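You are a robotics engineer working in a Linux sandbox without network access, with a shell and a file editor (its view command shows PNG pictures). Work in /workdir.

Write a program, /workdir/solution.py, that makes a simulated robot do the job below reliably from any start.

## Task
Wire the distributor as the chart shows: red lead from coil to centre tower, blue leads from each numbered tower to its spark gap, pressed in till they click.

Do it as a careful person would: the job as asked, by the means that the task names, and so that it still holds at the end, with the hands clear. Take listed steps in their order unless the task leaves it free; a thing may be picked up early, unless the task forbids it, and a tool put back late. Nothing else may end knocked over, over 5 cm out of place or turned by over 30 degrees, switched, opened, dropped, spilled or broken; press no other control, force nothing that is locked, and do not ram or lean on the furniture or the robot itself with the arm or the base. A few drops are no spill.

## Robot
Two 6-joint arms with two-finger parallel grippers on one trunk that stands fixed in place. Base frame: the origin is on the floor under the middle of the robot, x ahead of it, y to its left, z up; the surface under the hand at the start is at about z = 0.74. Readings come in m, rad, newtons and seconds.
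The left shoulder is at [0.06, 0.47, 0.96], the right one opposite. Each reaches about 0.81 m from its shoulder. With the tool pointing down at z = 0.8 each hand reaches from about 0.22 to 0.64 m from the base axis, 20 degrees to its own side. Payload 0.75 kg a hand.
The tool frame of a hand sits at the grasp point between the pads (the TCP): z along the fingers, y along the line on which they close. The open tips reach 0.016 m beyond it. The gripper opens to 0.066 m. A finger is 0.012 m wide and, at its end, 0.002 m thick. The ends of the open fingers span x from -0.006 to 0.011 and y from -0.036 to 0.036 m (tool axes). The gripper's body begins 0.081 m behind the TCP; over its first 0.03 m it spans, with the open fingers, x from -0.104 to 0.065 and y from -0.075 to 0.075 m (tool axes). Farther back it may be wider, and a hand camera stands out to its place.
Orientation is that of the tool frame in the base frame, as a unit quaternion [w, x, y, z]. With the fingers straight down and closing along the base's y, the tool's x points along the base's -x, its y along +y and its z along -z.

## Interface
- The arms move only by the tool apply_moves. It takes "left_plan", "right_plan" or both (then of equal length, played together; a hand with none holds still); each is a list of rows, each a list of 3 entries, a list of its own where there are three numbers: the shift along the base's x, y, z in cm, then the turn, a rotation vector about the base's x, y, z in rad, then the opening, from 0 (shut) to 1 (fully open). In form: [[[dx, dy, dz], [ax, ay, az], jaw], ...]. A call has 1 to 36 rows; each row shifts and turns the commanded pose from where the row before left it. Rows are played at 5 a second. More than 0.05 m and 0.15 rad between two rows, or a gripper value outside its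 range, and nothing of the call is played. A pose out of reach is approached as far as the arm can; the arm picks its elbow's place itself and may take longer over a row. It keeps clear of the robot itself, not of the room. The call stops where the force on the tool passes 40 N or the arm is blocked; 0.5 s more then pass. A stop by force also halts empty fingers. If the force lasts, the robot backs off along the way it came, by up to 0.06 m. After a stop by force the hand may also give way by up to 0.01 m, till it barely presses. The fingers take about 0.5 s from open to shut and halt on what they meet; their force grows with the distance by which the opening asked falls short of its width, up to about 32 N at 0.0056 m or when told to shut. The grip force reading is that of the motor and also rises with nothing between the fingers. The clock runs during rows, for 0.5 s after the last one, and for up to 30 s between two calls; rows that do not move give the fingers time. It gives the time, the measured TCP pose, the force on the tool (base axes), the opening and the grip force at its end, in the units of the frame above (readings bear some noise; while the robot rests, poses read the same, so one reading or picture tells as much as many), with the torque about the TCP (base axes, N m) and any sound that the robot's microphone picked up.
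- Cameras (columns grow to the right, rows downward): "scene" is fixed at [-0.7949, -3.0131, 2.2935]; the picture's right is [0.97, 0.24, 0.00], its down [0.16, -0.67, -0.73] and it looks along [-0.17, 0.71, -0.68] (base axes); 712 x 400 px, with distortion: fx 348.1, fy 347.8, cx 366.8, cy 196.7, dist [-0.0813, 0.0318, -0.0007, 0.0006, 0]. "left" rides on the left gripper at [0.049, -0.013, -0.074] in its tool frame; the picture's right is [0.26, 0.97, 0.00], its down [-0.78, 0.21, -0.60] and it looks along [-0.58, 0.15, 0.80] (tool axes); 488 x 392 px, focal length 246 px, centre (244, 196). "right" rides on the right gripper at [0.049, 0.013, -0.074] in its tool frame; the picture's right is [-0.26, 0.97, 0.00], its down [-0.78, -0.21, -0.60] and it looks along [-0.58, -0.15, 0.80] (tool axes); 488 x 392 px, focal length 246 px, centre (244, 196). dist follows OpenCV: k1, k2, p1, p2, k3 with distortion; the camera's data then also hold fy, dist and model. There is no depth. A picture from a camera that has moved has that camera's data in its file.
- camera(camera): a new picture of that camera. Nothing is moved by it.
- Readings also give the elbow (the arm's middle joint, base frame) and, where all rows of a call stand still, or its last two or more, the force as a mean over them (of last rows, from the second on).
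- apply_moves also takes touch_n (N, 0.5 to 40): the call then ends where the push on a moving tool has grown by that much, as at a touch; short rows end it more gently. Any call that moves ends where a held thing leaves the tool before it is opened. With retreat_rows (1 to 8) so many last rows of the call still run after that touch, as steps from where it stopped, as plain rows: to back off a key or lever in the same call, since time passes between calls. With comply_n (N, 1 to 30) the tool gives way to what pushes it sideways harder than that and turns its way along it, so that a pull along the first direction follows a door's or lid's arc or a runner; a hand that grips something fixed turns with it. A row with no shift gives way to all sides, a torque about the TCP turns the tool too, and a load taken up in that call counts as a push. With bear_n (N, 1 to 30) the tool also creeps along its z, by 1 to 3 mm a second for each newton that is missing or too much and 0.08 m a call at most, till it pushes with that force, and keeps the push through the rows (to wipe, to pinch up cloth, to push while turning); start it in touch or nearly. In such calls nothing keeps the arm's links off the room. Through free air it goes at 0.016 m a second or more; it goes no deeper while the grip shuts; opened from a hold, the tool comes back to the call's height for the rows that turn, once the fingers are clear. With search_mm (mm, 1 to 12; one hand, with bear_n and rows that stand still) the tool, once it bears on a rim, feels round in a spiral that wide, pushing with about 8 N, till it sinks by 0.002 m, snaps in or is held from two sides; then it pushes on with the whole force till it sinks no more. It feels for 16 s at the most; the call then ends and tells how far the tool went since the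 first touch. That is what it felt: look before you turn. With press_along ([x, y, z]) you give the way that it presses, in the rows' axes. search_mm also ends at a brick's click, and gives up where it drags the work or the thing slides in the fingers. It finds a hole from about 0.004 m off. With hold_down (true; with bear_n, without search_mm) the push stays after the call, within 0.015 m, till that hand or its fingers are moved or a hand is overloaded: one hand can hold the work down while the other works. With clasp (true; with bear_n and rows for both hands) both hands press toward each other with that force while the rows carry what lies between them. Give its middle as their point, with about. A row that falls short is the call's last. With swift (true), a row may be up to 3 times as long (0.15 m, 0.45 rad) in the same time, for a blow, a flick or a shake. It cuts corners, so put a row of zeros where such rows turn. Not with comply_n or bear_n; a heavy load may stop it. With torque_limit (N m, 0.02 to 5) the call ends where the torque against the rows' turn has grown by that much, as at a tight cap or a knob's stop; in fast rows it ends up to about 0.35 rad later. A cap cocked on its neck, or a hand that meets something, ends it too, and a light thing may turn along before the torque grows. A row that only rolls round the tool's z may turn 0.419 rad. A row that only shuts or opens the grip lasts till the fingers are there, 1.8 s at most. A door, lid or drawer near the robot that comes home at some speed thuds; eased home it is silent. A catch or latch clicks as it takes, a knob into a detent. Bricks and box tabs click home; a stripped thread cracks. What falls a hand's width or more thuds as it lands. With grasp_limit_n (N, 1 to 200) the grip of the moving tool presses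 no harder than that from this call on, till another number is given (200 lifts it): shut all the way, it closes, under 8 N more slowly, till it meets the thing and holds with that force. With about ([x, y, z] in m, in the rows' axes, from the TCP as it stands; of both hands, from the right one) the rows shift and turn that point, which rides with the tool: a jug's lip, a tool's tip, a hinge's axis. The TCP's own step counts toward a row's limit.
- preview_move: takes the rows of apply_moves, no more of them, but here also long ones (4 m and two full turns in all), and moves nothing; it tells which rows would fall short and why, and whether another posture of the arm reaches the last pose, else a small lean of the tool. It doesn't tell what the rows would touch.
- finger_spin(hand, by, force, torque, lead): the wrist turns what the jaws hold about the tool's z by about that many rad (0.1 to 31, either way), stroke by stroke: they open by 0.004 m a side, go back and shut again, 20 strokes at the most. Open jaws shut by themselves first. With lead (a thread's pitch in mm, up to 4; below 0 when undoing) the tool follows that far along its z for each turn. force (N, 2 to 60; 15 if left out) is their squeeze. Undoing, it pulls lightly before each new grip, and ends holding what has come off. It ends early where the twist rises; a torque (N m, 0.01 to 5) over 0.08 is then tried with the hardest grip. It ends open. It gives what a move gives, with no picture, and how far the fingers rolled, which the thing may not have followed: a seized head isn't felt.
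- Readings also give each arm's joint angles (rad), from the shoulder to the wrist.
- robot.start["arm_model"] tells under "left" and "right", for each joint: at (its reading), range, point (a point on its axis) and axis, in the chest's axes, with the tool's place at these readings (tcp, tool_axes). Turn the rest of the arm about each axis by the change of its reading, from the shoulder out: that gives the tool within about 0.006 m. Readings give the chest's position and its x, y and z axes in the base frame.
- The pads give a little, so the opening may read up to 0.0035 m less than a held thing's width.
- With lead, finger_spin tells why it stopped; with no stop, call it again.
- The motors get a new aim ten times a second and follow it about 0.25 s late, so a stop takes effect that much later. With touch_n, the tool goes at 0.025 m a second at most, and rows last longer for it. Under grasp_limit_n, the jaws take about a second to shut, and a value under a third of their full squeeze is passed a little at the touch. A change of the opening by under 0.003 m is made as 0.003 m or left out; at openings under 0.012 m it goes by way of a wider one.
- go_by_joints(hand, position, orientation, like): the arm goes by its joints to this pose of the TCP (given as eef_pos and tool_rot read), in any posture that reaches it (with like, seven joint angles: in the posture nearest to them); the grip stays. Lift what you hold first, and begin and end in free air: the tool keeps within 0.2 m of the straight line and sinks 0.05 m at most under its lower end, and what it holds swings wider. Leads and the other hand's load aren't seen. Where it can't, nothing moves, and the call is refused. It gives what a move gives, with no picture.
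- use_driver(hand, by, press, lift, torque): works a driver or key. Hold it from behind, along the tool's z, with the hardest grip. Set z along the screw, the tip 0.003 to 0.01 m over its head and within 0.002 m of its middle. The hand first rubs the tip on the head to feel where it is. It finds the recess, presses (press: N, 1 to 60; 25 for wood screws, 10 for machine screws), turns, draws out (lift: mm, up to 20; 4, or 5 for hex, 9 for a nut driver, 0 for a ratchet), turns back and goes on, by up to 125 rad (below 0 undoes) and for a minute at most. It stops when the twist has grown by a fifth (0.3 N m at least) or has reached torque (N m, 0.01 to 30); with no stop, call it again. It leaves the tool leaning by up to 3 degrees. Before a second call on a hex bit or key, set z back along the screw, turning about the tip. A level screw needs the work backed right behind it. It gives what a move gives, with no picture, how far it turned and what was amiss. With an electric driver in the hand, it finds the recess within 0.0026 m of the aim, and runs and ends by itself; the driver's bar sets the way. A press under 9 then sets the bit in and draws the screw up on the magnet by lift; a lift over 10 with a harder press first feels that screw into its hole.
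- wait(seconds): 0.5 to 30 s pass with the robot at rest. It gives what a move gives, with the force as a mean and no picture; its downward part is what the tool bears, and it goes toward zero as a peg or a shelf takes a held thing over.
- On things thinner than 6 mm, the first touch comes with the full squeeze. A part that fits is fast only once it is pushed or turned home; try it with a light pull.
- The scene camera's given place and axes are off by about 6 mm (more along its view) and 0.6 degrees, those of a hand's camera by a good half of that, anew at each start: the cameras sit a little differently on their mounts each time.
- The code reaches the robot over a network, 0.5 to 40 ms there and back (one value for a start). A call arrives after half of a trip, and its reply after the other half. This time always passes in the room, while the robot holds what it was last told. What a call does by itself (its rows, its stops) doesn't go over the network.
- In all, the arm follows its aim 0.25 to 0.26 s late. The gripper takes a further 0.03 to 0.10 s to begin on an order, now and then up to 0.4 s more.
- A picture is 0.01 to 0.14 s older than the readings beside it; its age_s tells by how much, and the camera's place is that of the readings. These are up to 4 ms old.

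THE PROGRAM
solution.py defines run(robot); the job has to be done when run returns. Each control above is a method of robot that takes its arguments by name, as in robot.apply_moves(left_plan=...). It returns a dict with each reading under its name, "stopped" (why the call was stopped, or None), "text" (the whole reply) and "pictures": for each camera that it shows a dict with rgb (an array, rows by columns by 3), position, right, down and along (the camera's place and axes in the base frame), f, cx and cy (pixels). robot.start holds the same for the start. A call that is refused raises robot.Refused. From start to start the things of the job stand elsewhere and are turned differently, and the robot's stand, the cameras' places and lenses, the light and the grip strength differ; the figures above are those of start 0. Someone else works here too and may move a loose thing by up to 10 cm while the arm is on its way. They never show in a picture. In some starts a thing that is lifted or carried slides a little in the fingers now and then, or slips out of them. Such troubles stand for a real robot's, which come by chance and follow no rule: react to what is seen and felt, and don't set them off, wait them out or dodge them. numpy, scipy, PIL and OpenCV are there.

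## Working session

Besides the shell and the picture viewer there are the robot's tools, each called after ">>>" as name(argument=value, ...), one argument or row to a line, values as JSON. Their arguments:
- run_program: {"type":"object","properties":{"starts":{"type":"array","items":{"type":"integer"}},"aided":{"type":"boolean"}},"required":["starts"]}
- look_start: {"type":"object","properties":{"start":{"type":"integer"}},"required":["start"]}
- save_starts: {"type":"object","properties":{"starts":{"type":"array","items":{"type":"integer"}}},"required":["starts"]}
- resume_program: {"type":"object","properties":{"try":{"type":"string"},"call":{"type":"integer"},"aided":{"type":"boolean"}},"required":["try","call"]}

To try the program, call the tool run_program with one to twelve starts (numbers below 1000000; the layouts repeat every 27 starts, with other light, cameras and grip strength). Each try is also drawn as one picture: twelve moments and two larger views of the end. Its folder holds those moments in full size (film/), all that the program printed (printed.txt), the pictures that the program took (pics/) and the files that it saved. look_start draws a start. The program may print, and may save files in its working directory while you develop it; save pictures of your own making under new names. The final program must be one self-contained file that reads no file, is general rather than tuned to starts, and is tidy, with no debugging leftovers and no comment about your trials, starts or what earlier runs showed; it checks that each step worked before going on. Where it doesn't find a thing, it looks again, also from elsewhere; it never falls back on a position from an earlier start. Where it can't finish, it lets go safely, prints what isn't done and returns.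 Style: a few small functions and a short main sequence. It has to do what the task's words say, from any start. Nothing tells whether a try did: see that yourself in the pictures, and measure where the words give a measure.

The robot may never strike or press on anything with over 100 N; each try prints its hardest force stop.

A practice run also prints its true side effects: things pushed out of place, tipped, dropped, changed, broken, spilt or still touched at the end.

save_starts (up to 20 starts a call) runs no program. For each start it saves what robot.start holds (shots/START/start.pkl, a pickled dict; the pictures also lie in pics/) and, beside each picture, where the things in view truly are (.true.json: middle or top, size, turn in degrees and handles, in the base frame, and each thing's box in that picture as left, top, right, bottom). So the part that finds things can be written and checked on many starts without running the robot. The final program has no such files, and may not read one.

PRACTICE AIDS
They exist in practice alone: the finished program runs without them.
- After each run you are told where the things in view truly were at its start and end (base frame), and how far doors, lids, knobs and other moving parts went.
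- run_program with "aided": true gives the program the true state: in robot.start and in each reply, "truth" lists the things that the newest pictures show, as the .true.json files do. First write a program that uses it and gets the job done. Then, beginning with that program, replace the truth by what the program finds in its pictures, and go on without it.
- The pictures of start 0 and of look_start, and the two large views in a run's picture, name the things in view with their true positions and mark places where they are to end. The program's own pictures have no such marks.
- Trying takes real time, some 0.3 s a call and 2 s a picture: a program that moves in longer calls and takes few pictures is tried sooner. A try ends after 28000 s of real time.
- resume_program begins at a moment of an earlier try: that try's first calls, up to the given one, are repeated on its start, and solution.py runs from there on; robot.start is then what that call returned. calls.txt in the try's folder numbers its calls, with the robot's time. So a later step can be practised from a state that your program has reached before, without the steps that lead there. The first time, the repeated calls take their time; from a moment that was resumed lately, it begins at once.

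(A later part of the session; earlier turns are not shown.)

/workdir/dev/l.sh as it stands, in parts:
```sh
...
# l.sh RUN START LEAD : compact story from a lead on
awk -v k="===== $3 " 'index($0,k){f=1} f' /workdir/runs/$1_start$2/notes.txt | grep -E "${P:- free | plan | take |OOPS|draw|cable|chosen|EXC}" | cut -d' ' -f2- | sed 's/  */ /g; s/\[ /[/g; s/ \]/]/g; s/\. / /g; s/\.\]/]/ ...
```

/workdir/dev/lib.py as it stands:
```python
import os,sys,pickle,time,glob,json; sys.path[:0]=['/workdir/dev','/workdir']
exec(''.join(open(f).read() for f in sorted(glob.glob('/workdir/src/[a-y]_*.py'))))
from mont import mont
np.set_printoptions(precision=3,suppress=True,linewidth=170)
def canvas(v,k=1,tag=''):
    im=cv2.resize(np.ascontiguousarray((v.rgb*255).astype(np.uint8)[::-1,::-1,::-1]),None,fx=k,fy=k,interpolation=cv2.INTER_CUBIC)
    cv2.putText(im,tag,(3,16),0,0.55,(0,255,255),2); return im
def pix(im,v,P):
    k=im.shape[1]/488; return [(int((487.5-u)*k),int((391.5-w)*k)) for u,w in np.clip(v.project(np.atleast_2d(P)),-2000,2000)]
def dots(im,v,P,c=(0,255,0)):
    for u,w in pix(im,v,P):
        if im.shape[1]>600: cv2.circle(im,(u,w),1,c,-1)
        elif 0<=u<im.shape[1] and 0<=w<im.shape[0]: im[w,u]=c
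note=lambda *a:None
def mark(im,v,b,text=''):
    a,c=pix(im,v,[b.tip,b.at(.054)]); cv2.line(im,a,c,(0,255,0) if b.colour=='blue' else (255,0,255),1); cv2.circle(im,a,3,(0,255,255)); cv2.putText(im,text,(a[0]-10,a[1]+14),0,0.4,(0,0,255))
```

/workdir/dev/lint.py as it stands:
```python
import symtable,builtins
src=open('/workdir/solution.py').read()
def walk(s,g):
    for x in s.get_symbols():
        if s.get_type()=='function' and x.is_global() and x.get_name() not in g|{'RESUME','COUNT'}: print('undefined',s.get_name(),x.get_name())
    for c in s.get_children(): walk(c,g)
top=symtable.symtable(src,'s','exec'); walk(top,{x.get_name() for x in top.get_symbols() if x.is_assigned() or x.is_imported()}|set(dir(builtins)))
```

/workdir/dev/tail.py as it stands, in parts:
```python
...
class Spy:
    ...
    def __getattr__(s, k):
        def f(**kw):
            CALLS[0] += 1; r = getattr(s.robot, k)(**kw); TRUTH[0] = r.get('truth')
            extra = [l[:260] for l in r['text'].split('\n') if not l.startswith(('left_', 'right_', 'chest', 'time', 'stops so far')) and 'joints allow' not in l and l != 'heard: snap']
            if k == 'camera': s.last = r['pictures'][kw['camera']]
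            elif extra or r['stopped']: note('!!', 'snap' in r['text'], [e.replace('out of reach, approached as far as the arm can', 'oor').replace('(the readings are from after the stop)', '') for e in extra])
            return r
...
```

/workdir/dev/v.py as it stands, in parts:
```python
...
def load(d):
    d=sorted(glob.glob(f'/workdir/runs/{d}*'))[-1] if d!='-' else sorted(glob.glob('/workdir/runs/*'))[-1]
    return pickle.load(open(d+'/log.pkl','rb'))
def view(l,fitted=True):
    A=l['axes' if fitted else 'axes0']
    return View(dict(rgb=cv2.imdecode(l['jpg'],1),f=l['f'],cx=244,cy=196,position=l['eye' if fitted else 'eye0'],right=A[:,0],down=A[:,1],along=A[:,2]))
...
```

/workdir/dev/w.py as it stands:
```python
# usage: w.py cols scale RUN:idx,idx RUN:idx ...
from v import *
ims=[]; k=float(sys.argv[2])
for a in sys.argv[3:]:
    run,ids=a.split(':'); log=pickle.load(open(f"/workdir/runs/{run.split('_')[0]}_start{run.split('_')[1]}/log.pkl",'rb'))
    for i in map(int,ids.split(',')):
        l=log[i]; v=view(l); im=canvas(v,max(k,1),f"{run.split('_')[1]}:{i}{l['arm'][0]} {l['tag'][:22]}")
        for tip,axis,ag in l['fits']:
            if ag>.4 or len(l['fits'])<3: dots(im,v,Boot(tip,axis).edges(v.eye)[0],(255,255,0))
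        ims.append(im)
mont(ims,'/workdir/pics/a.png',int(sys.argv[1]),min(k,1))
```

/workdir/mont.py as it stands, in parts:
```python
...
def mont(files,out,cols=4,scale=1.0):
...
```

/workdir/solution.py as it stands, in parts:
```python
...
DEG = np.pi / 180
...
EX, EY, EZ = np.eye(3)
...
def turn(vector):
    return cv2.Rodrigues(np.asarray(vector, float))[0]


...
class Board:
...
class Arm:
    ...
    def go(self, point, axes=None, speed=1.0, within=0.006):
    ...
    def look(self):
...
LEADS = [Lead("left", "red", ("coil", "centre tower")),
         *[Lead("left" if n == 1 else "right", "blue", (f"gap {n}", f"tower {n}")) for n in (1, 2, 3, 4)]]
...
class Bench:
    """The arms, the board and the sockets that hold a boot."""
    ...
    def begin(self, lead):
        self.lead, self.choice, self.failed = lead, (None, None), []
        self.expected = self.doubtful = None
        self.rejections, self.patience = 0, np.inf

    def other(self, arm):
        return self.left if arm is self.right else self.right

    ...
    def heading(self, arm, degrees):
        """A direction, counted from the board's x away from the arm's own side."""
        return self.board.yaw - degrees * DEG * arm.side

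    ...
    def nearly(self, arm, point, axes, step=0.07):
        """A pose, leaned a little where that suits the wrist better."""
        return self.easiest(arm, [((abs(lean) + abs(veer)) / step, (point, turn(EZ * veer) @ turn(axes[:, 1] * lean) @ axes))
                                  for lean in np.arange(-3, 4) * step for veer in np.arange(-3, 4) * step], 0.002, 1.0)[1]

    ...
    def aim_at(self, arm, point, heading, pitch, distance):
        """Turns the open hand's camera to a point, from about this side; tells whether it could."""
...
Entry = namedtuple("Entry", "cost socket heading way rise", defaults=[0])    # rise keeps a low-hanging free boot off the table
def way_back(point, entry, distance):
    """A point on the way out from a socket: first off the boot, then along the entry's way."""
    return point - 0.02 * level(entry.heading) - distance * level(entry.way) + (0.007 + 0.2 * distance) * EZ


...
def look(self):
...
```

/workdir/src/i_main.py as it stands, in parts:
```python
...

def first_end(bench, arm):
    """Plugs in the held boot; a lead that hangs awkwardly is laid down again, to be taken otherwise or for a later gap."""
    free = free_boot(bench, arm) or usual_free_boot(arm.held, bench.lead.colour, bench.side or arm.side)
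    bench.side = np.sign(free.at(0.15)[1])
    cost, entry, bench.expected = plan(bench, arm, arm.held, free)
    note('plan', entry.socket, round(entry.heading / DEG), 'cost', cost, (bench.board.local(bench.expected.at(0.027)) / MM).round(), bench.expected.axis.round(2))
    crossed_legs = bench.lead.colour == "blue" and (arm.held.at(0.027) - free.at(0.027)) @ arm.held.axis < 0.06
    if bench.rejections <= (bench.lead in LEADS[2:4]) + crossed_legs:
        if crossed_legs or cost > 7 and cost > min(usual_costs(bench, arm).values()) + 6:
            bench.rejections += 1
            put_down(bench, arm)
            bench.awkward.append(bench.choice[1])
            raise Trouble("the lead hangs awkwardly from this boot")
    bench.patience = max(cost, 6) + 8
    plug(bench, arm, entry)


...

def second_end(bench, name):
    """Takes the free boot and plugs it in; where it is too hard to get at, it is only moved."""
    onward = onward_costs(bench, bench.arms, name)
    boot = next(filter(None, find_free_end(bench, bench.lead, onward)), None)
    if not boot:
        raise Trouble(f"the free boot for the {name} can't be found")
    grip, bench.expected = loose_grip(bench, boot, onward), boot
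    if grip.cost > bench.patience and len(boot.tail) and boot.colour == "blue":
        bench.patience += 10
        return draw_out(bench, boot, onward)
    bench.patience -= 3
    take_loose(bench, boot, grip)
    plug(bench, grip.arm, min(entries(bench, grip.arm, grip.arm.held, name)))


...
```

View /workdir/pics/a.png

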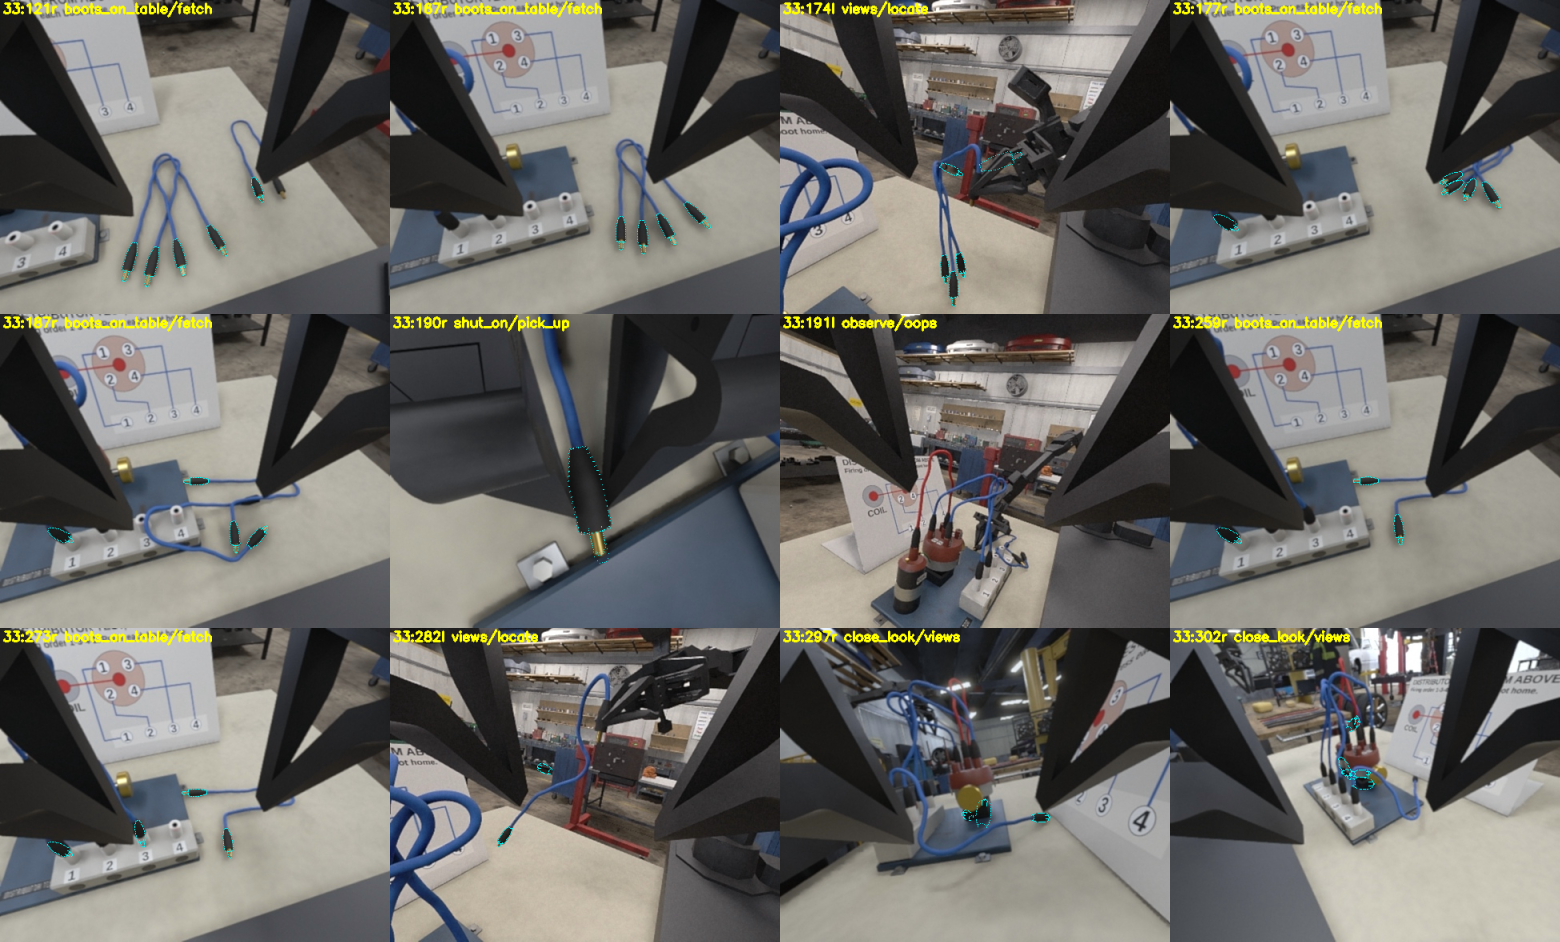

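```bash
cd /workdir && sed -i "s/'chest', 'time', 'stops so far'/'chest', 'time', 'head', 'stops so far'/" dev/tail.py; for s in 27 36 38 45 50 52 53; do echo "# $s"; grep -B400 OOPS runs/046_start$s/notes.txt | grep -E " free | plan | take |OOPS|draw|cable|chosen|EXC|heard|leaves|hooked|=====" | awk '/=====/{k=$4" "$5; next} {a[++n]=$0; l[n]=k; if($0~/OOPS/) bad[substr(k,1,1)]=1} END{for(i=1;i<=n;i++) if(bad[substr(l[i],1,1)]) print a[i]}' | cut -d' ' -f2- | sed 's/  */ /g; s/\[ /[/g; s/ \]/]/g; s/\. / /g; s/\.\]/]/g; s/\b0\.\([0-9]\)/.\1/g; s/ cost / $/; s/ ((.*//; s/the lead hangs awkwardly.*/awk/; s/second_end/2nd/; s/first_end/1st/; s/did not get through its move (stopped in row [0-9]*/stop/; s/.move.follow.command//; s/.follow.command//; s/OOPS the/!!/; s/OOPS/!!/; s/chosen blue/ch/' | cut -c1-100 | tr '\n' ';'; echo; done
```

```text
# 27
p12 chosen red [.285 .193 .749] 38;p19 free [-11 28 4] [-0 -.14 .99];p19 plan coil 10 $11.06 [33 143 162] [.02 -.14 .99];p19 !! awk;p22 chosen red [.303 .486 .747] 38;p28 free [8 -17 -19] [.01 -.03 1];p28 plan coil -75 $13.34 [34 105 147] [-.03 -.01 1];p50 take l [32 107 146] [.04 .04 1] $.97 h 23 -.05 38 28 ();p163 ch [.321 -.226 .745] 38;p169 free [-3 -30 -6] [-.03 .5 .86];p169 plan gap 3 90 $10.63 [-33 -81 86] [-.5 -.03 .86];p169 !! awk;
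# 36
p61 ch [.347 .487 .746] 38;p67 free [-6 65 -86] [-.06 .25 .97];p67 plan gap 1 -30 $9.28 [-36 87 42] [.07 .25 .97];p83 take l [-41 85 39] [.12 .14 .98] $6.83 h -60 .06 38 28;p88 !! something is in the left hand's way 2nd/plug/bring/go;p91 take l [-32 81 39] [.13 .17 .98] $8.23 h -66 .11 30 28;p111 ch [.228 -.032 .745] 30;p120 free [-55 35 -138] [.38 .29 .88];p120 plan gap 2 30 $30.21 [-129 -22 26] [.18 .44 .88];p120 !! awk;p123 ch [.243 -.172 .745] 38;p129 free [-2 -71 -89] [-.04 -.25 .97];p129 plan gap 2 45 $11.91 [-90 -113 66] [.51 -0 .86];p145 take l [-95 -87 67] [.52 -.04 .85] $3.67 h 11 -.51 30 28;p170 ch [.346 -.207 .747] 38;p177 free [13 -16 -36] [-.07 .02 1];p177 plan gap 3 15 $15.20 [-47 -90 80] [-.07 0 1];p177 !! awk;p180 ch [.295 -.355 .747] 38;p186 free [-0 62 -87] [-.04 .23 .97];p186 plan gap 3 40 $27.67 [-110 -37 49] [-.14 .18 .97];p186 !! awk;p189 ch [.289 -.22 .745] 38;p195 free [-1 -66 -82] [-.03 -.23 .97];p195 plan gap 3 80 $3.34 [1 -91 42] [.22 -.07 .97];p209 take r [-3 -89 41] [.2 .03 .98] $1.11 h 78 -.07 38 28;p246 ch [.302 -.128 .748] 38;p256 free [-57 91 -220] [.02 .46 .89];p256 plan gap 4 115 $15.26 [-108 -251 24] [-.49 -.02 .87];p256 !! awk;p259 ch [.251 -.109 .75] 38;p268 free [-10 67 -153] [.55 -.23 .81];p268 plan gap 4 85 $25.57 [-131 -135 23] [.28 .52 .81];p288 take r [-133 -150 21] [.35 .57 .74] $11.42 h 81 -.64 22 28;p290 !! something is in the right hand's way 2nd/take_loose/travel/go;p313 draw right 47.93 133;p313 !!re is no room for the right hand 2nd/draw_out/need_room;p315 draw right 1.63 72;p315 !! right arm stop 2nd/draw_out/go;p329 take r [-185 -201 7] [.86 .16 .49] $8.31 h 90 -.33 38 22 ();p332 !! something is in the right hand's way 2nd/take_loose/go;p348 take l [-180 -52 15] [.65 .12 .75] $26.84 h 69 -.42 38 22 ();p351 !! left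 arm did not get through its move (fell short) 2nd/take_loose/go;
# 38
p107 ch [.3 -.099 .748] 0;p113 ch [.288 -.223 .747] 38;p119 free [13 -67 -90] [.02 -.26 .96];p119 plan gap 2 41 $11.51 [-89 -100 65] [.55 .01 .84];p136 take l [-49 -88 78] [.31 .1 .94] $12.95 h 19 -.33 30 28;p139 !! something is in the left hand's way 2nd/take_loose/go;p143 take l [-48 -88 78] [.25 .07 .97] $9.66 h -25 -.19 30 28;p171 hooked .04 [4.4 -10.2 -3.3] [.22 0 -.2] -61;p171 hooked .04 [5.5 -9.9 -2] [.25 .15 -.3] -77;p171 hooked .03 [5.1 -11.8 -3.1] [.09 .03 -.13] -93;p171 hooked .02 [10.6 -23.7 -6.3] [-.05 -.07 -.02] -109;p171 hooked .00 [4.8 -28.3 -9.5] [-.54 -.18 .41] -122;p171 !! a lead has hooked the hand 2nd/plug/withdraw;p172 hooked .02 [.9 -26.8 -9.8] [-.46 -.21 .19] -123;p172 hooked .00 [5.5 -26.1 -7.4] [.02 .17 -.49] -110;p172 hooked .00 [-2 -5 -.9] [.05 .01 -.24] -107;p172 hooked .00 [0 -5.1 -.7] [.12 -.03 -.21] -84;p172 hooked .00 [1.2 -6.2 -.3] [.14 .16 -.29] -75;p172 hooked .02 [1.2 -7.1 -2.7] [.11 .19 -.43] -84;p175 ch [.366 -.118 .747] 38;p181 free [12 -72 -123] [.02 -.07 1];p181 plan gap 3 36 $8.87 [-12 -130 41] [.06 -.04 1];p181 !! awk;
# 45
p210 ch [.384 -.362 .745] 38;p217 free [-12 -0 -56] [.24 -.26 .94];p217 plan gap 4 111 $16.98 [-57 -150 77] [.14 .36 .92];p217 !! awk;p220 ch [.309 -.287 .745] 38;p222 !! something is in the right hand's way fetch/pick_up/go;p226 ch [.304 -.293 .748] 38;p233 free [4 -26 15] [-.16 .6 .78];p233 plan gap 4 86 $14.31 [-38 -129 107] [-.61 -.12 .78];p233 !! awk;p236 ch [.294 -.401 .748] 38;p242 free [25 6 -47] [-.17 -.19 .97];p242 plan gap 4 116 $16.19 [-80 -111 77] [.24 -.07 .97];p264 take r [-84 -105 74] [.46 -.34 .82] $6.51 h 5 -.46 22 28;p280 hooked .09 [-7.1 14.7 -3.9] [-.01 -.05 0] 104;p280 hooked .06 [-12.1 11.7 .6] [-.03 -.07 .16] 100;p280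 hooked .07 [-5 13.5 -5.3] [.27 .05 -.23] 118;p280 hooked .04 [-19.3 13.6 -4.4] [.61 .33 -.55] 133;p280 hooked .01 [-16 9.2 -2.8] [.29 .18 -.09] 147;p280 !! a lead has hooked the hand 2nd/plug/withdraw;
# 50
p160 ch [.276 -.346 .746] 38;p172 free [63 43 -105] [.23 -.02 .97];p172 plan gap 3 106 $9.92 [-106 -84 68] [-.12 .49 .87];p172 !! awk;
# 52
p11 chosen red [.325 .021 .747] 22;p14 !!re is no boot between the fingers fetch/pick_up/shut_on/measure_held;p18 chosen red [.271 .089 .748] 38;p29 free [15 39 -100] [.05 -.77 .64];p29 plan centre tower -65 $21.14 [67 68 130] [-.52 -.61 .6];p29 !! awk;
# 53
p105 ch [.198 -.132 .744] 30;p111 free [-4 -70 -90] [-.06 -.26 .96];p111 plan gap 2 45 $12.63 [-89 -112 66] [.49 -.03 .87];p126 take r [-51 -87 80] [.54 .19 .82] $13.13 h 117 .09 38 28;p222 !! pin did not find the tower 2 2nd/plug/push_home/enter;p228 take l [-37 -82 77] [.23 .12 .97] $8.04 h -7 -.21 30 28;p298 ch [.3 -.242 .747] 38;p304 free [10 -71 -87] [.02 -.23 .97];p304 plan gap 4 105 $3.60 [3 -103 41] [.22 .08 .97];p320 take r [-6 -117 40] [.2 .06 .98] $1.71 h 102 -.01 30 28;p366 !! right arm stop 2nd/plug/push_home/enter/hover/shift;
```

```bash
cd /workdir/dev && python w.py 3 1.0 046_38:143,171,172 046_45:264,280,281; grep -E "p17[12] " ../runs/046_start38/notes.txt | grep -v "head pan" | cut -c1-110 | head -30;  grep -E "p28[01] " ../runs/046_start45/notes.txt | grep -v "head pan" | cut -c1-110 | head -30
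```

```text
c487 p171   one [ -0.7   0.9 -13.6] [1.  0.1] 277
c487 p171   off [  0.1   0.1 -13.8] [-0.4  1.6] 170 0.57
c492 p171 hooked 0.04 [  4.4 -10.2  -3.3] [ 0.22  0.   -0.2 ] -61
c493 p171   out 0.01 [-2.5 -2.3 -0.6] [ 0.08 -0.07 -0.11] -73
c494 p171 hooked 0.04 [ 5.5 -9.9 -2. ] [ 0.25  0.15 -0.3 ] -77
c495 p171   out 0.01 [-1.7 -3.5  0.3] [ 0.09 -0.05 -0.04] -90
c496 p171 hooked 0.03 [  5.1 -11.8  -3.1] [ 0.09  0.03 -0.13] -93
c497 p171   out 0.00 [-0.6 -9.1 -2.8] [-0.09 -0.12  0.07] -107
c498 p171 hooked 0.02 [ 10.6 -23.7  -6.3] [-0.05 -0.07 -0.02] -109
c499 p171 hooked 0.00 [  4.8 -28.3  -9.5] [-0.54 -0.18  0.41] -122
c499 p171 OOPS a lead has hooked the hand second_end/plug/withdraw
c499 p171   at [-79. 115. 187.] [-0.263 -0.42  -0.869] [-0.5  0.2  1.8 -0.6  1.2  1.9] [  4.8 -28.3  -9.5] [-0
c501 p172 observed
c506 p172 hooked 0.02 [  0.9 -26.8  -9.8] [-0.46 -0.21  0.19] -123
c507 p172 hooked 0.00 [  5.5 -26.1  -7.4] [ 0.02  0.17 -0.49] -110
c508 p172 !! False (stopped in row 4 (left hand): the arm was blocked; the commanded pose is now the measured 
c508 p172 hooked 0.00 [-2.  -5.  -0.9] [ 0.05  0.01 -0.24] -107
c509 p172 !! False (stopped in row 9 (left hand): the arm was blocked; the commanded pose is now the measured 
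c509 p172 hooked 0.00 [ 0.  -5.1 -0.7] [ 0.12 -0.03 -0.21] -84
c510 p172 !! False (stopped in row 7 (left hand): the arm was blocked; the commanded pose is now the measured 
c510 p172 hooked 0.00 [ 1.2 -6.2 -0.3] [ 0.14  0.16 -0.29] -75
c514 p172 !! False (stopped in row 5 (left hand): the arm was blocked; the commanded pose is now the measured 
c514 p172 hooked 0.02 [ 1.2 -7.1 -2.7] [ 0.11  0.19 -0.43] -84
c515 p172   out 0.00 [ 3.3 -0.7 -1.7] [-0.02 -0.05  0.05] -91
c516 p172   out 0.02 [-3.1  0.8 -0.1] [-0.04 -0.05  0.06] -93
c517 p172   out 0.04 [-3.4  0.8 -0.8] [-0.03 -0.07  0.04] -93
c518 p172   out 0.07 [-2.8  0.8 -0.5] [-0.05 -0.12  0.07] -93
c519 p172   out 0.09 [-1.8  0.1 -1.2] [-0.06 -0.1   0.03] -93
c523 p172 ===== 3 6 877.50
c878 p280   one [ -0.1  -0.3 -14. ] [0.2 0.6] 301
c878 p280   off [ -0.   -0.1 -13.9] [0.3 0.9] 129 0.68
c885 p280 hooked 0.09 [-7.1 14.7 -3.9] [-0.01 -0.05  0.  ] 104
c886 p280 hooked 0.06 [-12.1  11.7   0.6] [-0.03 -0.07  0.16] 100
c887 p280   out 0.03 [-8.4  6.3 -0.6] [ 0.12 -0.06 -0.31] 113
c888 p280   out 0.05 [-2.7  8.3 -3.8] [ 0.11 -0.01 -0.22] 116
c889 p280 hooked 0.07 [-5.  13.5 -5.3] [ 0.27  0.05 -0.23] 118
c890 p280 hooked 0.04 [-19.3  13.6  -4.4] [ 0.61  0.33 -0.55] 133
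c891 p280 hooked 0.01 [-16.    9.2  -2.8] [ 0.29  0.18 -0.09] 147
c891 p280 OOPS a lead has hooked the hand second_end/plug/withdraw
c891 p280   at [ -15. -155.  173.] [-0.759  0.501 -0.415] [ 0.3  0.7  1.4  0.8  1.8 -2.4] [-16.    9.2  -2.8] 
c893 p281 observed
c897 p281 !! False (stopped in row 10 (right hand): the arm was blocked; the commanded pose is now the measure
c899 p281 !! False (stopped in row 11 (right hand): the force on the tool passed its limit at 40 N ; the comma
c903 p281 !! False (stopped in row 4 (right hand): the arm was blocked; the commanded pose is now the measured
c903 p281 hooked 0.02 [-3.7  0.9 -3.4] [ 0.2   0.19 -0.25] 158
c904 p281 hooked 0.00 [-35.   -2.9 -16. ] [ 0.87  0.87 -1.28] 149
c905 p281 !! False (stopped in row 5 (right hand): the arm was blocked; the commanded pose is now the measured
c905 p281 hooked 0.00 [-7.3 -0.2 -1.5] [ 0.17 -0.06 -0.35] 145
c906 p281 !! False (stopped in row 8 (right hand): the arm was blocked (hand on something outside); the comman
c906 p281 hooked 0.00 [-15.  -10.3   0.1] [ 0.21 -0.16 -0.22] 136
c907 p281 !! False (stopped in row 8 (right hand): the force on the tool passed its limit at 54 N ; the comman
c907 p281 hooked 0.00 [-12.7 -11.6   1. ] [ 0.15 -0.15 -0.08] 125
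```

View /workdir/pics/a.png

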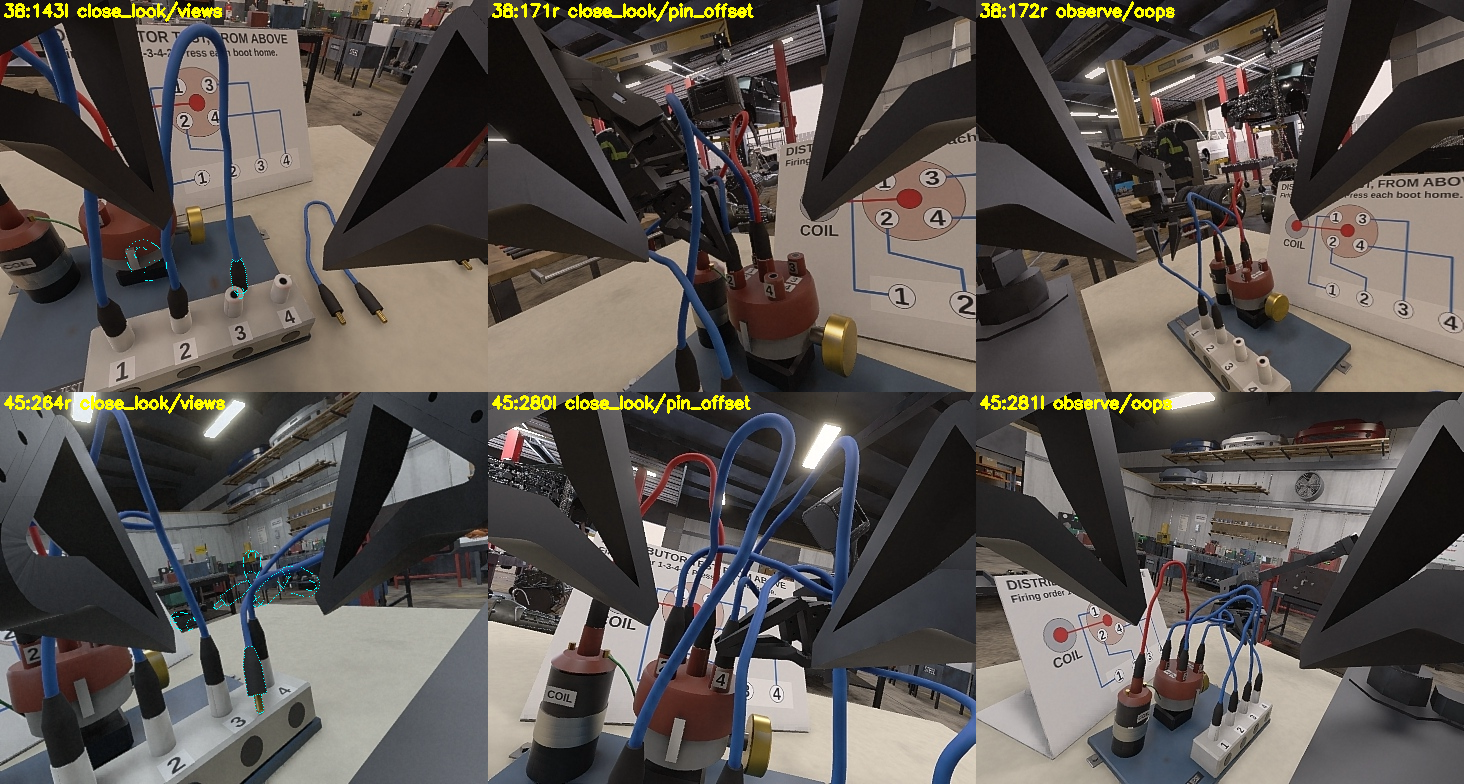

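```bash
cd /workdir/dev && cat > z.py <<'E'
# z.py cols k RUN_start:idx:x0,y0,w,h ...
from v import *
ims=[]; k=float(sys.argv[2])
for a in sys.argv[3:]:
    run,i,box=a.split(':'); log=pickle.load(open(f"/workdir/runs/{run.split('_')[0]}_start{run.split('_')[1]}/log.pkl",'rb'))
    x,y,w,h=map(int,box.split(',')); im=canvas(view(log[int(i)]),1,'')[y:y+h,x:x+w]
    im=np.uint8(255*(cv2.resize(im,None,fx=k,fy=k,interpolation=cv2.INTER_CUBIC)/255.)**.7); ims.append(im)
mont(ims,'/workdir/pics/a.png',int(sys.argv[1]),1)
E
python z.py 3 2.5 046_38:172:60,110,200,200 046_38:171:80,80,200,200 046_38:150:60,100,200,200 046_45:281:170,130,200,200 046_45:280:230,130,200,200 046_45:269:130,0,200,200; grep -E "p1(4[3-9]|5[0-2]) " ../runs/046_start38/notes.txt | grep -v "head pan" | cut -c1-130
```

```text
c427 p143 seen ((1.35 0.92)) pairs (2.49)
c427 p143 take l [-48. -88.  78.] [0.25 0.07 0.97] cost 9.66 h -25 -0.19 30 28 ((25.00 10.00 100.00) (37.00 10.00 148.00))
c429 p144 refound [-47. -88.  77.] [0.24 0.08 0.97] 0.79 [-0.  0. -0.]
c431 p145 refound [-47. -88.  77.] [0.22 0.09 0.97] 0.78 [-0.  1.  0.]
c433 p146 refound [-47. -88.  77.] [0.21 0.09 0.97] 0.83 [-0.  0.  1.]
c436 p147 held [-0.5 -0.2 10.3] [-0.868  0.018 -0.497] 16.20
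c436 p147   way 12 -4.57
c440 p147   slack [1. 7. 4. 5. 2. 6.] [ -3.  13.   3.  13.   1. -16.]
c441 p148 entry tower 2 cost 1.01 h -57 w -57
c444 p148   force [-2.3  1.9  1.1]
c446 p149 watch 1.48 51 0.00
c448 p151   one [ 1.8 -1.1  7. ] [-0.1 -0.1] 307
c448 p151   off [ 8.  -8.6  7.6] [-10.5  12.4] 120 0.38
```

View /workdir/pics/a.png

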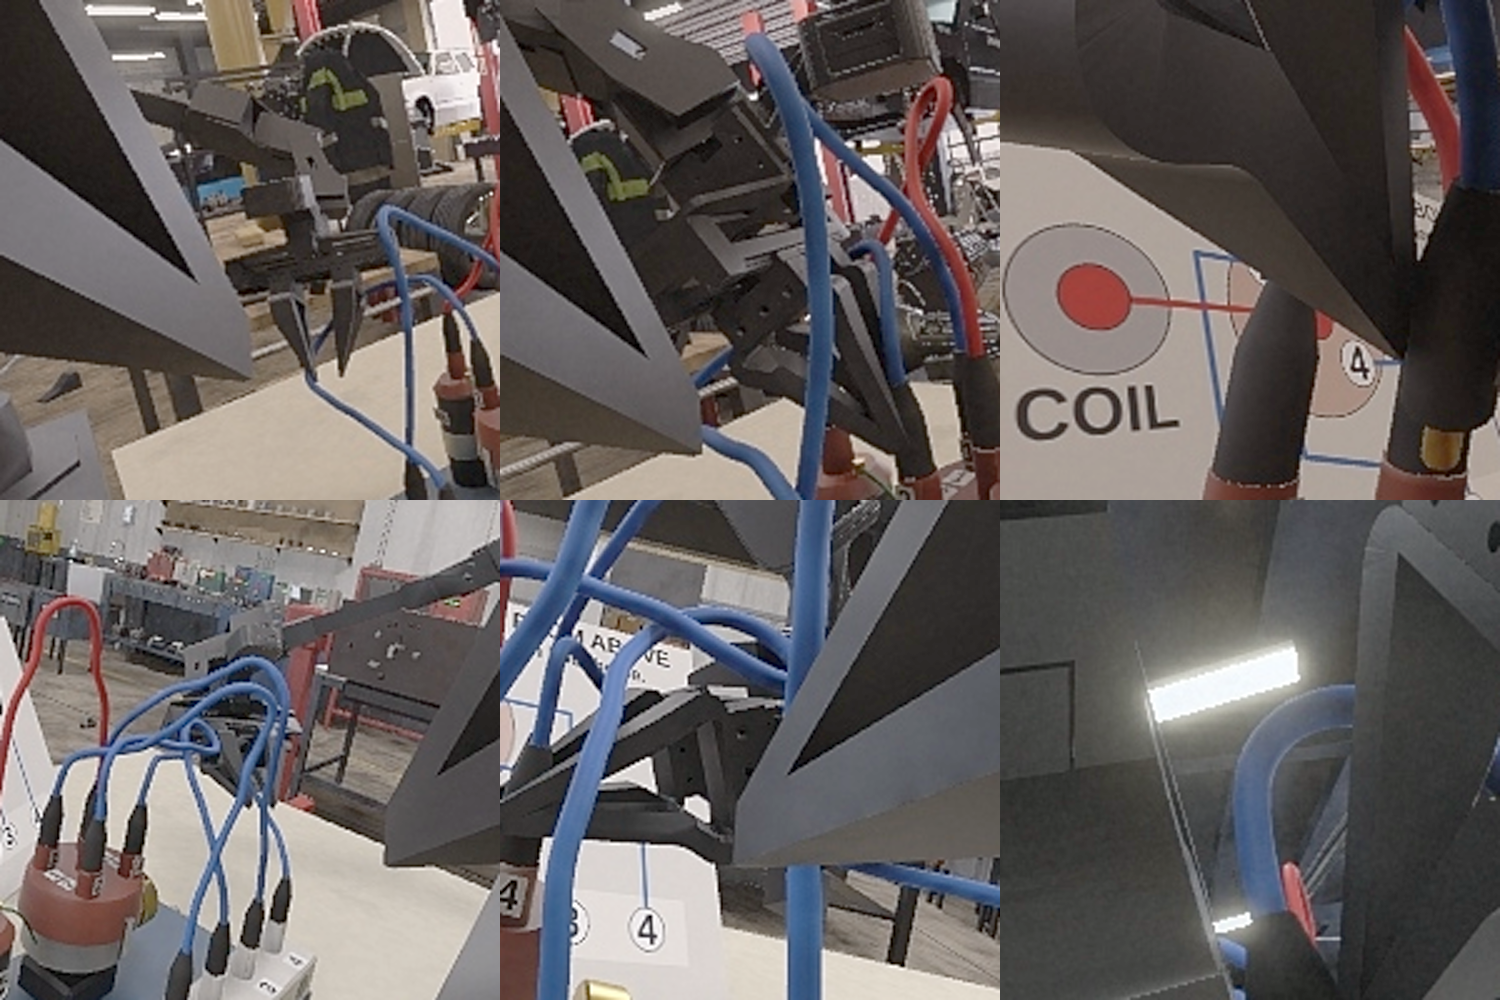

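```bash
cd /workdir/dev && A=""; for r in 045_start{7,8,12,13,14,16,20,9} 046_start{27,31,33,36,38,45,48,50,52,53}; do p=$(grep "entry tower 2" ../runs/$r/notes.txt | tail -1 | cut -d' ' -f2 | tr -d p); A="$A ${r/start/}:$p"; echo "$r $(awk "/ p$p entry/{exit} / take /{t=\$0} / way /{w=\$0} / held /{w=\"\"} END{print t; print w}" ../runs/$r/notes.txt | cut -d' ' -f3- | sed 's/ ((.*//; s/  */ /g' | tr '\n' ' ') $(grep "p$p " ../runs/$r/notes.txt | grep -E "entry|force" | cut -d' ' -f3- | sed 's/entry tower 2//; s/  */ /g' | tr '\n' ' ')"; done; python w.py 6 0.55 $A
```

```text
045_start7 take l [-97. -86. 66.] [ 0.39 -0.09 0.92] cost 4.37 h 21 -0.34 30 28  way 4 -2.02   cost 0.98 h -54 w -54  force [-3. 2.8 0.7] 
045_start8 take l [-120. -23. 29.] [-0.25 0.1 0.96] cost 6.34 h 37 0.14 38 28  way 4 -1.08   cost 2.06 h -53 w -53  force [-2.7 2.3 1. ] 
045_start12 take l [-97. -75. 66.] [ 0.42 -0.15 0.9 ] cost 3.83 h -4 -0.43 30 28  way 4 -1.76   cost 1.09 h -59 w -59  force [-3. 3.2 0.3] 
045_start13 take l [ -94. -104. 67.] [0.48 0.19 0.86] cost 4.31 h 14 -0.51 30 28  way 4 -3.17   cost 1.53 h -60 w -60  force [-1.7 1.7 0.7] 
045_start14 take l [ -94. -114. 66.] [0.61 0.16 0.77] cost 4.40 h 4 -0.63 30 28  way 4 -3.67   cost 1.29 h -63 w -63  force [-2.1 1.2 2.2] 
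045_start16 take l [-96. -82. 66.] [ 0.48 -0.07 0.88] cost 3.65 h 10 -0.46 30 28  way 4 -1.86   cost 0.89 h -55 w -55  force [-2.9 2.7 -0.4] 
045_start20 take l [ -94. -118. 68.] [0.68 0.15 0.72] cost 4.14 h -1 -0.69 30 28  way 4 -3.01   cost 1.06 h -59 w -59  force [-3. 2.3 0.7] 
045_start9 take l [-96. -76. 66.] [ 0.45 -0.12 0.88] cost 3.61 h 4 -0.45 30 28  way 4 -1.74   cost 0.90 h -55 w -55  force [-2.8 2.5 0.3] 
046_start27 take l [-96. -89. 66.] [ 0.46 -0.06 0.89] cost 3.87 h 3 -0.46 30 28  way 4 -2.24   cost 1.27 h -60 w -60  force [-2.6 2.1 0.4] 
046_start31 take l [-122. 3. 28.] [-0.18 0.12 0.98] cost 7.31 h -43 0.21 38 28  way 2 -2.37   cost 3.30 h -65 w -65  force [-3.6 3.6 -0.5] 
046_start33 take l [-97. -87. 68.] [ 0.43 -0.04 0.9 ] cost 3.87 h 2 -0.43 30 28  way 4 -2.50   cost 1.40 h -60 w -60  force [-2.1 2. 0.9] 
046_start36 take l [-95. -87. 67.] [ 0.52 -0.04 0.85] cost 3.67 h 11 -0.51 30 28  way 4 -2.25   cost 0.87 h -55 w -55  force [-2.6 1.8 0.5] 
046_start38 take l [-48. -88. 78.] [0.25 0.07 0.97] cost 9.66 h -25 -0.19 30 28  way 12 -4.57   cost 1.01 h -57 w -57  force [-2.3 1.9 1.1] 
046_start45 take l [-39. -83. 77.] [0.25 0.17 0.95] cost 11.72 h -13 -0.21 30 28  way 5 -3.92   cost 2.51 h -39 w -39  force [-2.3 3.7 1.3] 
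046_start48 take l [-127. -50. 28.] [-0.1 0. 0.99] cost 3.50 h -49 0.07 30 28  way 4 -1.59   cost 2.34 h -66 w -66  force [-3.6 2.6 0.7] 
046_start50 take l [-98. -89. 66.] [ 0.34 -0.07 0.94] cost 4.20 h -11 -0.35 30 28  way 4 -2.32   cost 2.01 h -64 w -64  force [-2.5 2.6 1.2] 
046_start52 take l [-126. 2. 28.] [-0.21 0.06 0.98] cost 6.07 h -49 0.18 38 28  way 2 -2.71   cost 3.38 h -63 w -63  force [-3.9 3. 0.2] 
046_start53 take l [-37. -82. 77.] [0.23 0.12 0.97] cost 8.04 h -7 -0.21 30 28  way 5 -3.83   cost 1.35 h -57 w -57  force [-2.9 2.6 1.3] 
```

View /workdir/pics/a.png

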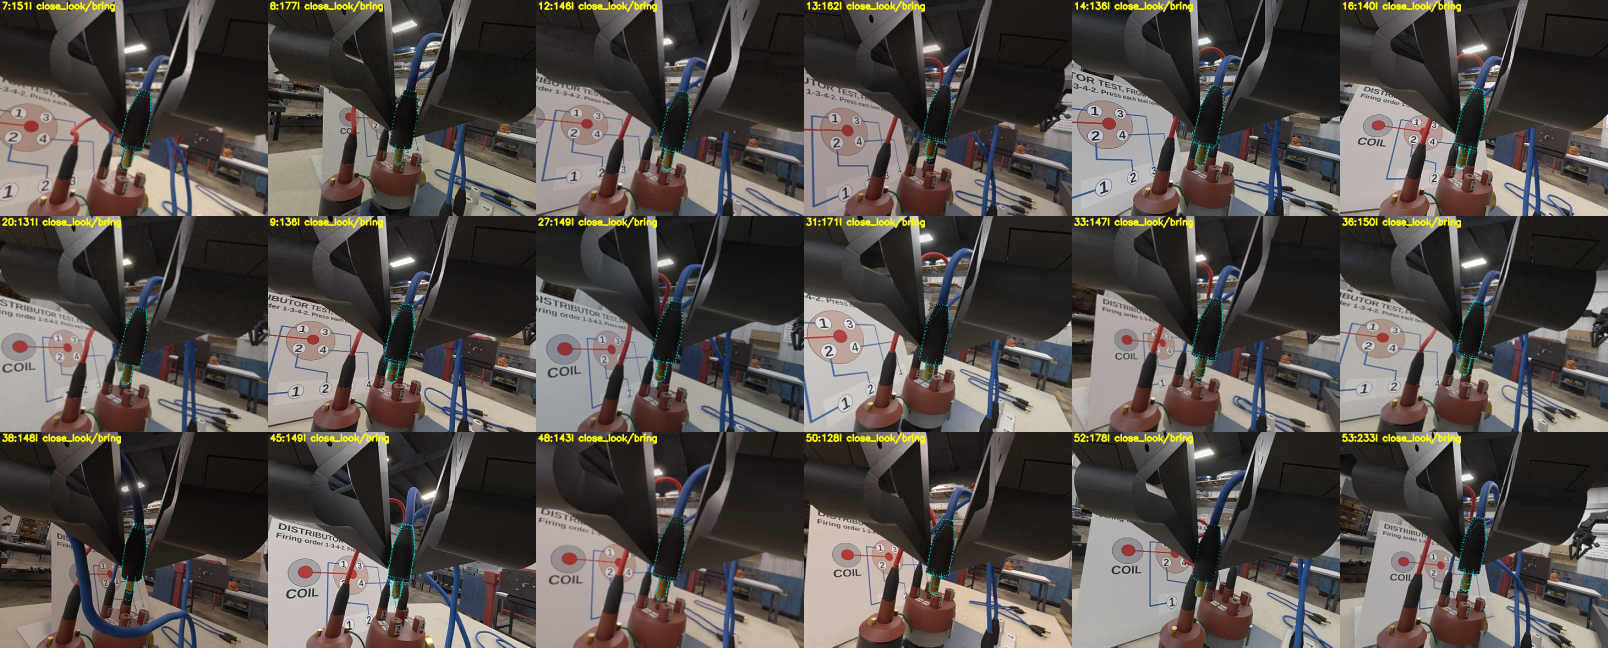

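```bash
cd /workdir && cat mk.sh dev/exp2.py; grep -h -E "hooked|  out" runs/043*/notes.txt runs/044*/notes.txt | cut -c1-90; grep ===== runs/046_start38/notes.txt | sed -n 5,9p;  grep ===== runs/046_start45/notes.txt | tail -2; sed -n 486,493p runs/046_start38/calls.txt;  sed -n 877,884p runs/046_start45/calls.txt; grep "entry tower 4" runs/046_start45/notes.txt
```

```text
#!/bin/bash
# mk.sh [RUN call count]
cd /workdir && cat src/[a-y]_*.py > solution.py
if [ -n "$1" ]; then python -c "
import pickle,base64,sys
print('RESUME = %r\nCOUNT = ${3:-5}' % base64.b64encode(pickle.dumps(pickle.load(open('runs/$1/states.pkl','rb'))[$2])))" >> solution.py; fi
cat dev/tail.py >> solution.py && python -m py_compile solution.py && python dev/lint.py && date
def _run(robot):
    import base64
    st = pickle.loads(base64.b64decode(RESUME)); bench = Bench(robot); bench.board = Board(*st['board']); bench.plugged = st['plugged'] + (ENTRY[0],); bench.begin(LEADS[st['lead']])
    for n, d in st['arms'].items(): getattr(bench, n).__dict__.update({k: d[k] for k in ('errors', 'mount')})
    arm = bench.busy = getattr(bench, ENTRY[3])
    try:
        withdraw(bench, arm, Entry(0, ENTRY[0], ENTRY[1] * DEG, ENTRY[2] * DEG), 0.15); bench.park(arm)
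    except Trouble as t: oops(t); back_out(bench, arm)
    inspect(bench, arm)
c5 p-1 hooked 0.09 [ 11.9 -14.2 -11.8] [ 0.47 -0.42  1.24] -28
c6 p-1   out 0.06 [-0.5  1.9  1.6] [-0.05  0.09 -0.01] -13
c7 p-1   out 0.08 [ 3.3 -4.2 -2.5] [0.09 0.05 0.21] -13
c8 p-1   out 0.10 [ 1.7 -3.4 -1.2] [-0.01 -0.02  0.06] -14
c9 p-1   out 0.12 [ 2.2 -2.7 -1.6] [-0.01  0.09 -0.05] -13
c10 p-1   out 0.15 [ 1.6 -2.2 -0.9] [ 0.05 -0.06  0.03] -12
c11 p-1   out 0.17 [ 2.5 -3.3 -0.7] [-0.02  0.    0.01] -13
c1 p-1 hooked 0 [ 2.4 -2.9  0.2] [0.64 0.17 0.65] -45
c4 p-1   out 0.00 [ 4.  -3.8  0.9] [ 0.11  0.09 -0.13] -18
c5 p-1   out 0.02 [ 2.7 -6.5  0. ] [-0.04  0.1  -0.06] -18
c6 p-1   out 0.04 [ 3.6 -2.4 -2.4] [ 0.02  0.05 -0.09] -14
c7 p-1   out 0.07 [ 2.1 -2.5 -2.6] [ 0.01 -0.1   0.05] -17
c8 p-1   out 0.09 [ 2.6 -1.6 -1.9] [-0.04 -0.02  0.01] -17
c9 p-1   out 0.11 [ 1.8 -2.1 -3.3] [ 0.01 -0.1   0.03] -17
c10 p-1   out 0.13 [ 1.8 -3.7 -2.2] [-0.03 -0.11  0.08] -16
c11 p-1   out 0.15 [ 1.9 -2.4 -2.1] [ 0.02 -0.13  0.03] -17
c299 p104 ===== 2 4 468.90
c391 p133 ===== 2 5 655.60
c421 p140 ===== 2 5 713.00
c523 p172 ===== 3 6 877.50
c564 p181 ===== 3 6 973.70
c748 p233 ===== 4 8 1232.90
c828 p262 ===== 4 9 1349.50
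486 818.5 s camera
487 818.8 s camera
488 820.8 s apply_moves
489 825.2 s apply_moves
490 826.4 s apply_moves
491 827.5 s apply_moves
492 828.7 s apply_moves
493 830.9 s apply_moves
877 1431.4 s camera
878 1431.6 s camera
879 1433.5 s apply_moves
880 1438.7 s apply_moves
881 1439.9 s apply_moves
882 1441.2 s apply_moves
883 1442.4 s apply_moves
884 1443.7 s apply_moves
c848 p269 entry tower 4 cost 0.76 h 101 w 101
```

```bash
cd /workdir && cat > dev/exp3.py <<'E'
def _run(robot):
    import base64
    st = pickle.loads(base64.b64decode(RESUME)); bench = Bench(robot); bench.board = Board(*st['board']); bench.plugged = st['plugged'] + (ENTRY[0],); bench.begin(LEADS[st['lead']])
    for n, d in st['arms'].items(): getattr(bench, n).__dict__.update({k: d[k] for k in ('errors', 'mount')})
    arm = bench.busy = getattr(bench, ENTRY[3]); other = bench.other(arm)
    entry = Entry(0, ENTRY[0], ENTRY[1] * DEG, ENTRY[2] * DEG)
    point, axes = arm.pose(); gone = 0
    bench.aim_at(other, point - 0.08 * axes[:, 2], bench.heading(other, WATCH), 35 * DEG, .3)
    for aside, up, roll, pitch in DODGES:
        out = []
        while gone < 0.16:
            pose = bench.nearly(arm, way_back(point + aside * axes[:, 1] + up * EZ, entry, gone), axes @ turn(EY * pitch) @ turn(EZ * roll))
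            arm.go(*pose, 1, 1); out.append((round(gone * 1e3), (arm.force @ arm.pose()[1]).round().astype(int).tolist()))
            if np.linalg.norm(arm.force) > 11 and len(out) > 1: break
            gone += 0.015
        print((aside, up, roll, pitch), out, arm.torque @ arm.pose()[1]); other.look(); arm.look()
        if gone >= 0.16: break
        gone = max(gone - 0.05, 0)
E
x() { ./mk.sh $1 $2 >/dev/null; echo "ENTRY = $3; WATCH = $4; DODGES = $5" >> solution.py; cat dev/exp3.py >> solution.py; }; declare -f x > dev/x.sh
x 046_start45 828 "('tower 4', 101, 101, 'right')" 40 "[(0,0,0,0),(0,.06,0,0),(0,0,0,0),(.03,.03,.6,0),(-.03,.03,-.6,0),(0,0,0,0)]"
```

```text
(no output)
```

>>> resume_program(
  try="046_start45",
  call=880,
  aided=true,
)

```text
start 45: the program ran to its end; ended at 1474 s after 32 calls; force stops 0; side effects: wj lead is still touched; picture: runs/047_start45/film.png
truly, at the start (base frame, m): red ignition lead middle [0.328, 0.169, 0.744]; lead boot middle [0.222, 0.186, 0.748], turned -87.0 degrees; lead boot middle [0.224, 0.142, 0.748], turned -87.0 degrees; blue ignition lead middle [0.334, 0.27, 0.744]; lead boot middle [0.217, 0.312, 0.748], turned -100.0 degrees; lead boot middle [0.21, 0.268, 0.748], turned -100.0 degrees; blue ignition lead middle [0.318, -0.183, 0.785]; lead boot middle [0.227, -0.227, 0.749], turned -55.0 degrees; lead boot middle [0.249, -0.264, 0.749], turned -62.0 degrees; blue ignition lead middle [0.333, -0.38, 0.744]; lead boot middle [0.217, -0.335, 0.748], turned -101.0 degrees; lead boot middle [0.208, -0.378, 0.748], turned -101.0 degrees; blue ignition lead middle [0.38, -0.553, 0.744]; lead boot middle [0.261, -0.521, 0.748], turned -95.0 degrees; lead boot middle [0.257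, -0.565, 0.748], turned -95.0 degrees; wiring chart middle [0.647, -0.023, 0.873], turned -71.0 degrees
truly, at the end (base frame, m): red ignition lead middle [0.437, 0.001, 1.003]; lead boot middle [0.43, 0.054, 0.898], turned -121.0 degrees; lead boot middle [0.43, -0.05, 0.901], turned -79.0 degrees; blue ignition lead middle [0.358, -0.052, 0.968]; lead boot middle [0.454, -0.026, 0.895], turned -87.0 degrees; lead boot middle [0.318, -0.035, 0.831], turned -133.0 degrees; blue ignition lead middle [0.395, -0.183, 0.936]; lead boot middle [0.319, -0.194, 0.831], turned -13.0 degrees; lead boot middle [0.406, -0.075, 0.895], turned 92.0 degrees; blue ignition lead middle [0.384, -0.09, 0.951]; lead boot middle [0.406, -0.025, 0.896], turned -74.0 degrees; blue ignition lead middle [0.367, -0.108, 0.976]; lead boot middle [0.454, -0.074, 0.895], turned -2.0 degrees; wiring chart middle [0.647, -0.023, 0.873], turned -71.0 degrees
(0, 0, 0, 0) [(0, [2, -3, 4]), (15, [1, -3, 3]), (30, [1, -2, 4]), (45, [0, -2, 4]), (60, [-1, -2, 7]), (75, [-2, 0, 12])] [ 0.035  0.104 -0.05 ]
(0, 0.06, 0, 0) [(25, [6, 4, 10]), (40, [6, 1, 11])] [ 0.691 -0.813  0.235]
(0, 0, 0, 0) [(0, [-2, 4, -2]), (15, [0, -1, 0]), (30, [1, -3, 2]), (45, [0, -2, 3]), (60, [0, -1, 5]), (75, [-2, -1, 11])] [-0.044  0.078 -0.046]
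(0.03, 0.03, 0.6, 0) [(25, [-1, -4, 1]), (40, [-1, -5, 1]), (55, [-1, -4, 3]), (70, [0, -4, 2]), (85, [2, 0, 1]), (100, [-1, -4, 2]), (115, [2, -1, 1]), (130, [-1, -4, 2]), (145, [2, -1, 1])] [ 0.071 -0.063 -0.016]
```

```bash
cd /workdir/dev && python w.py 4 0.8 047_45:0,2,4,6,1,3,5,7
```

```text
(no output)
```

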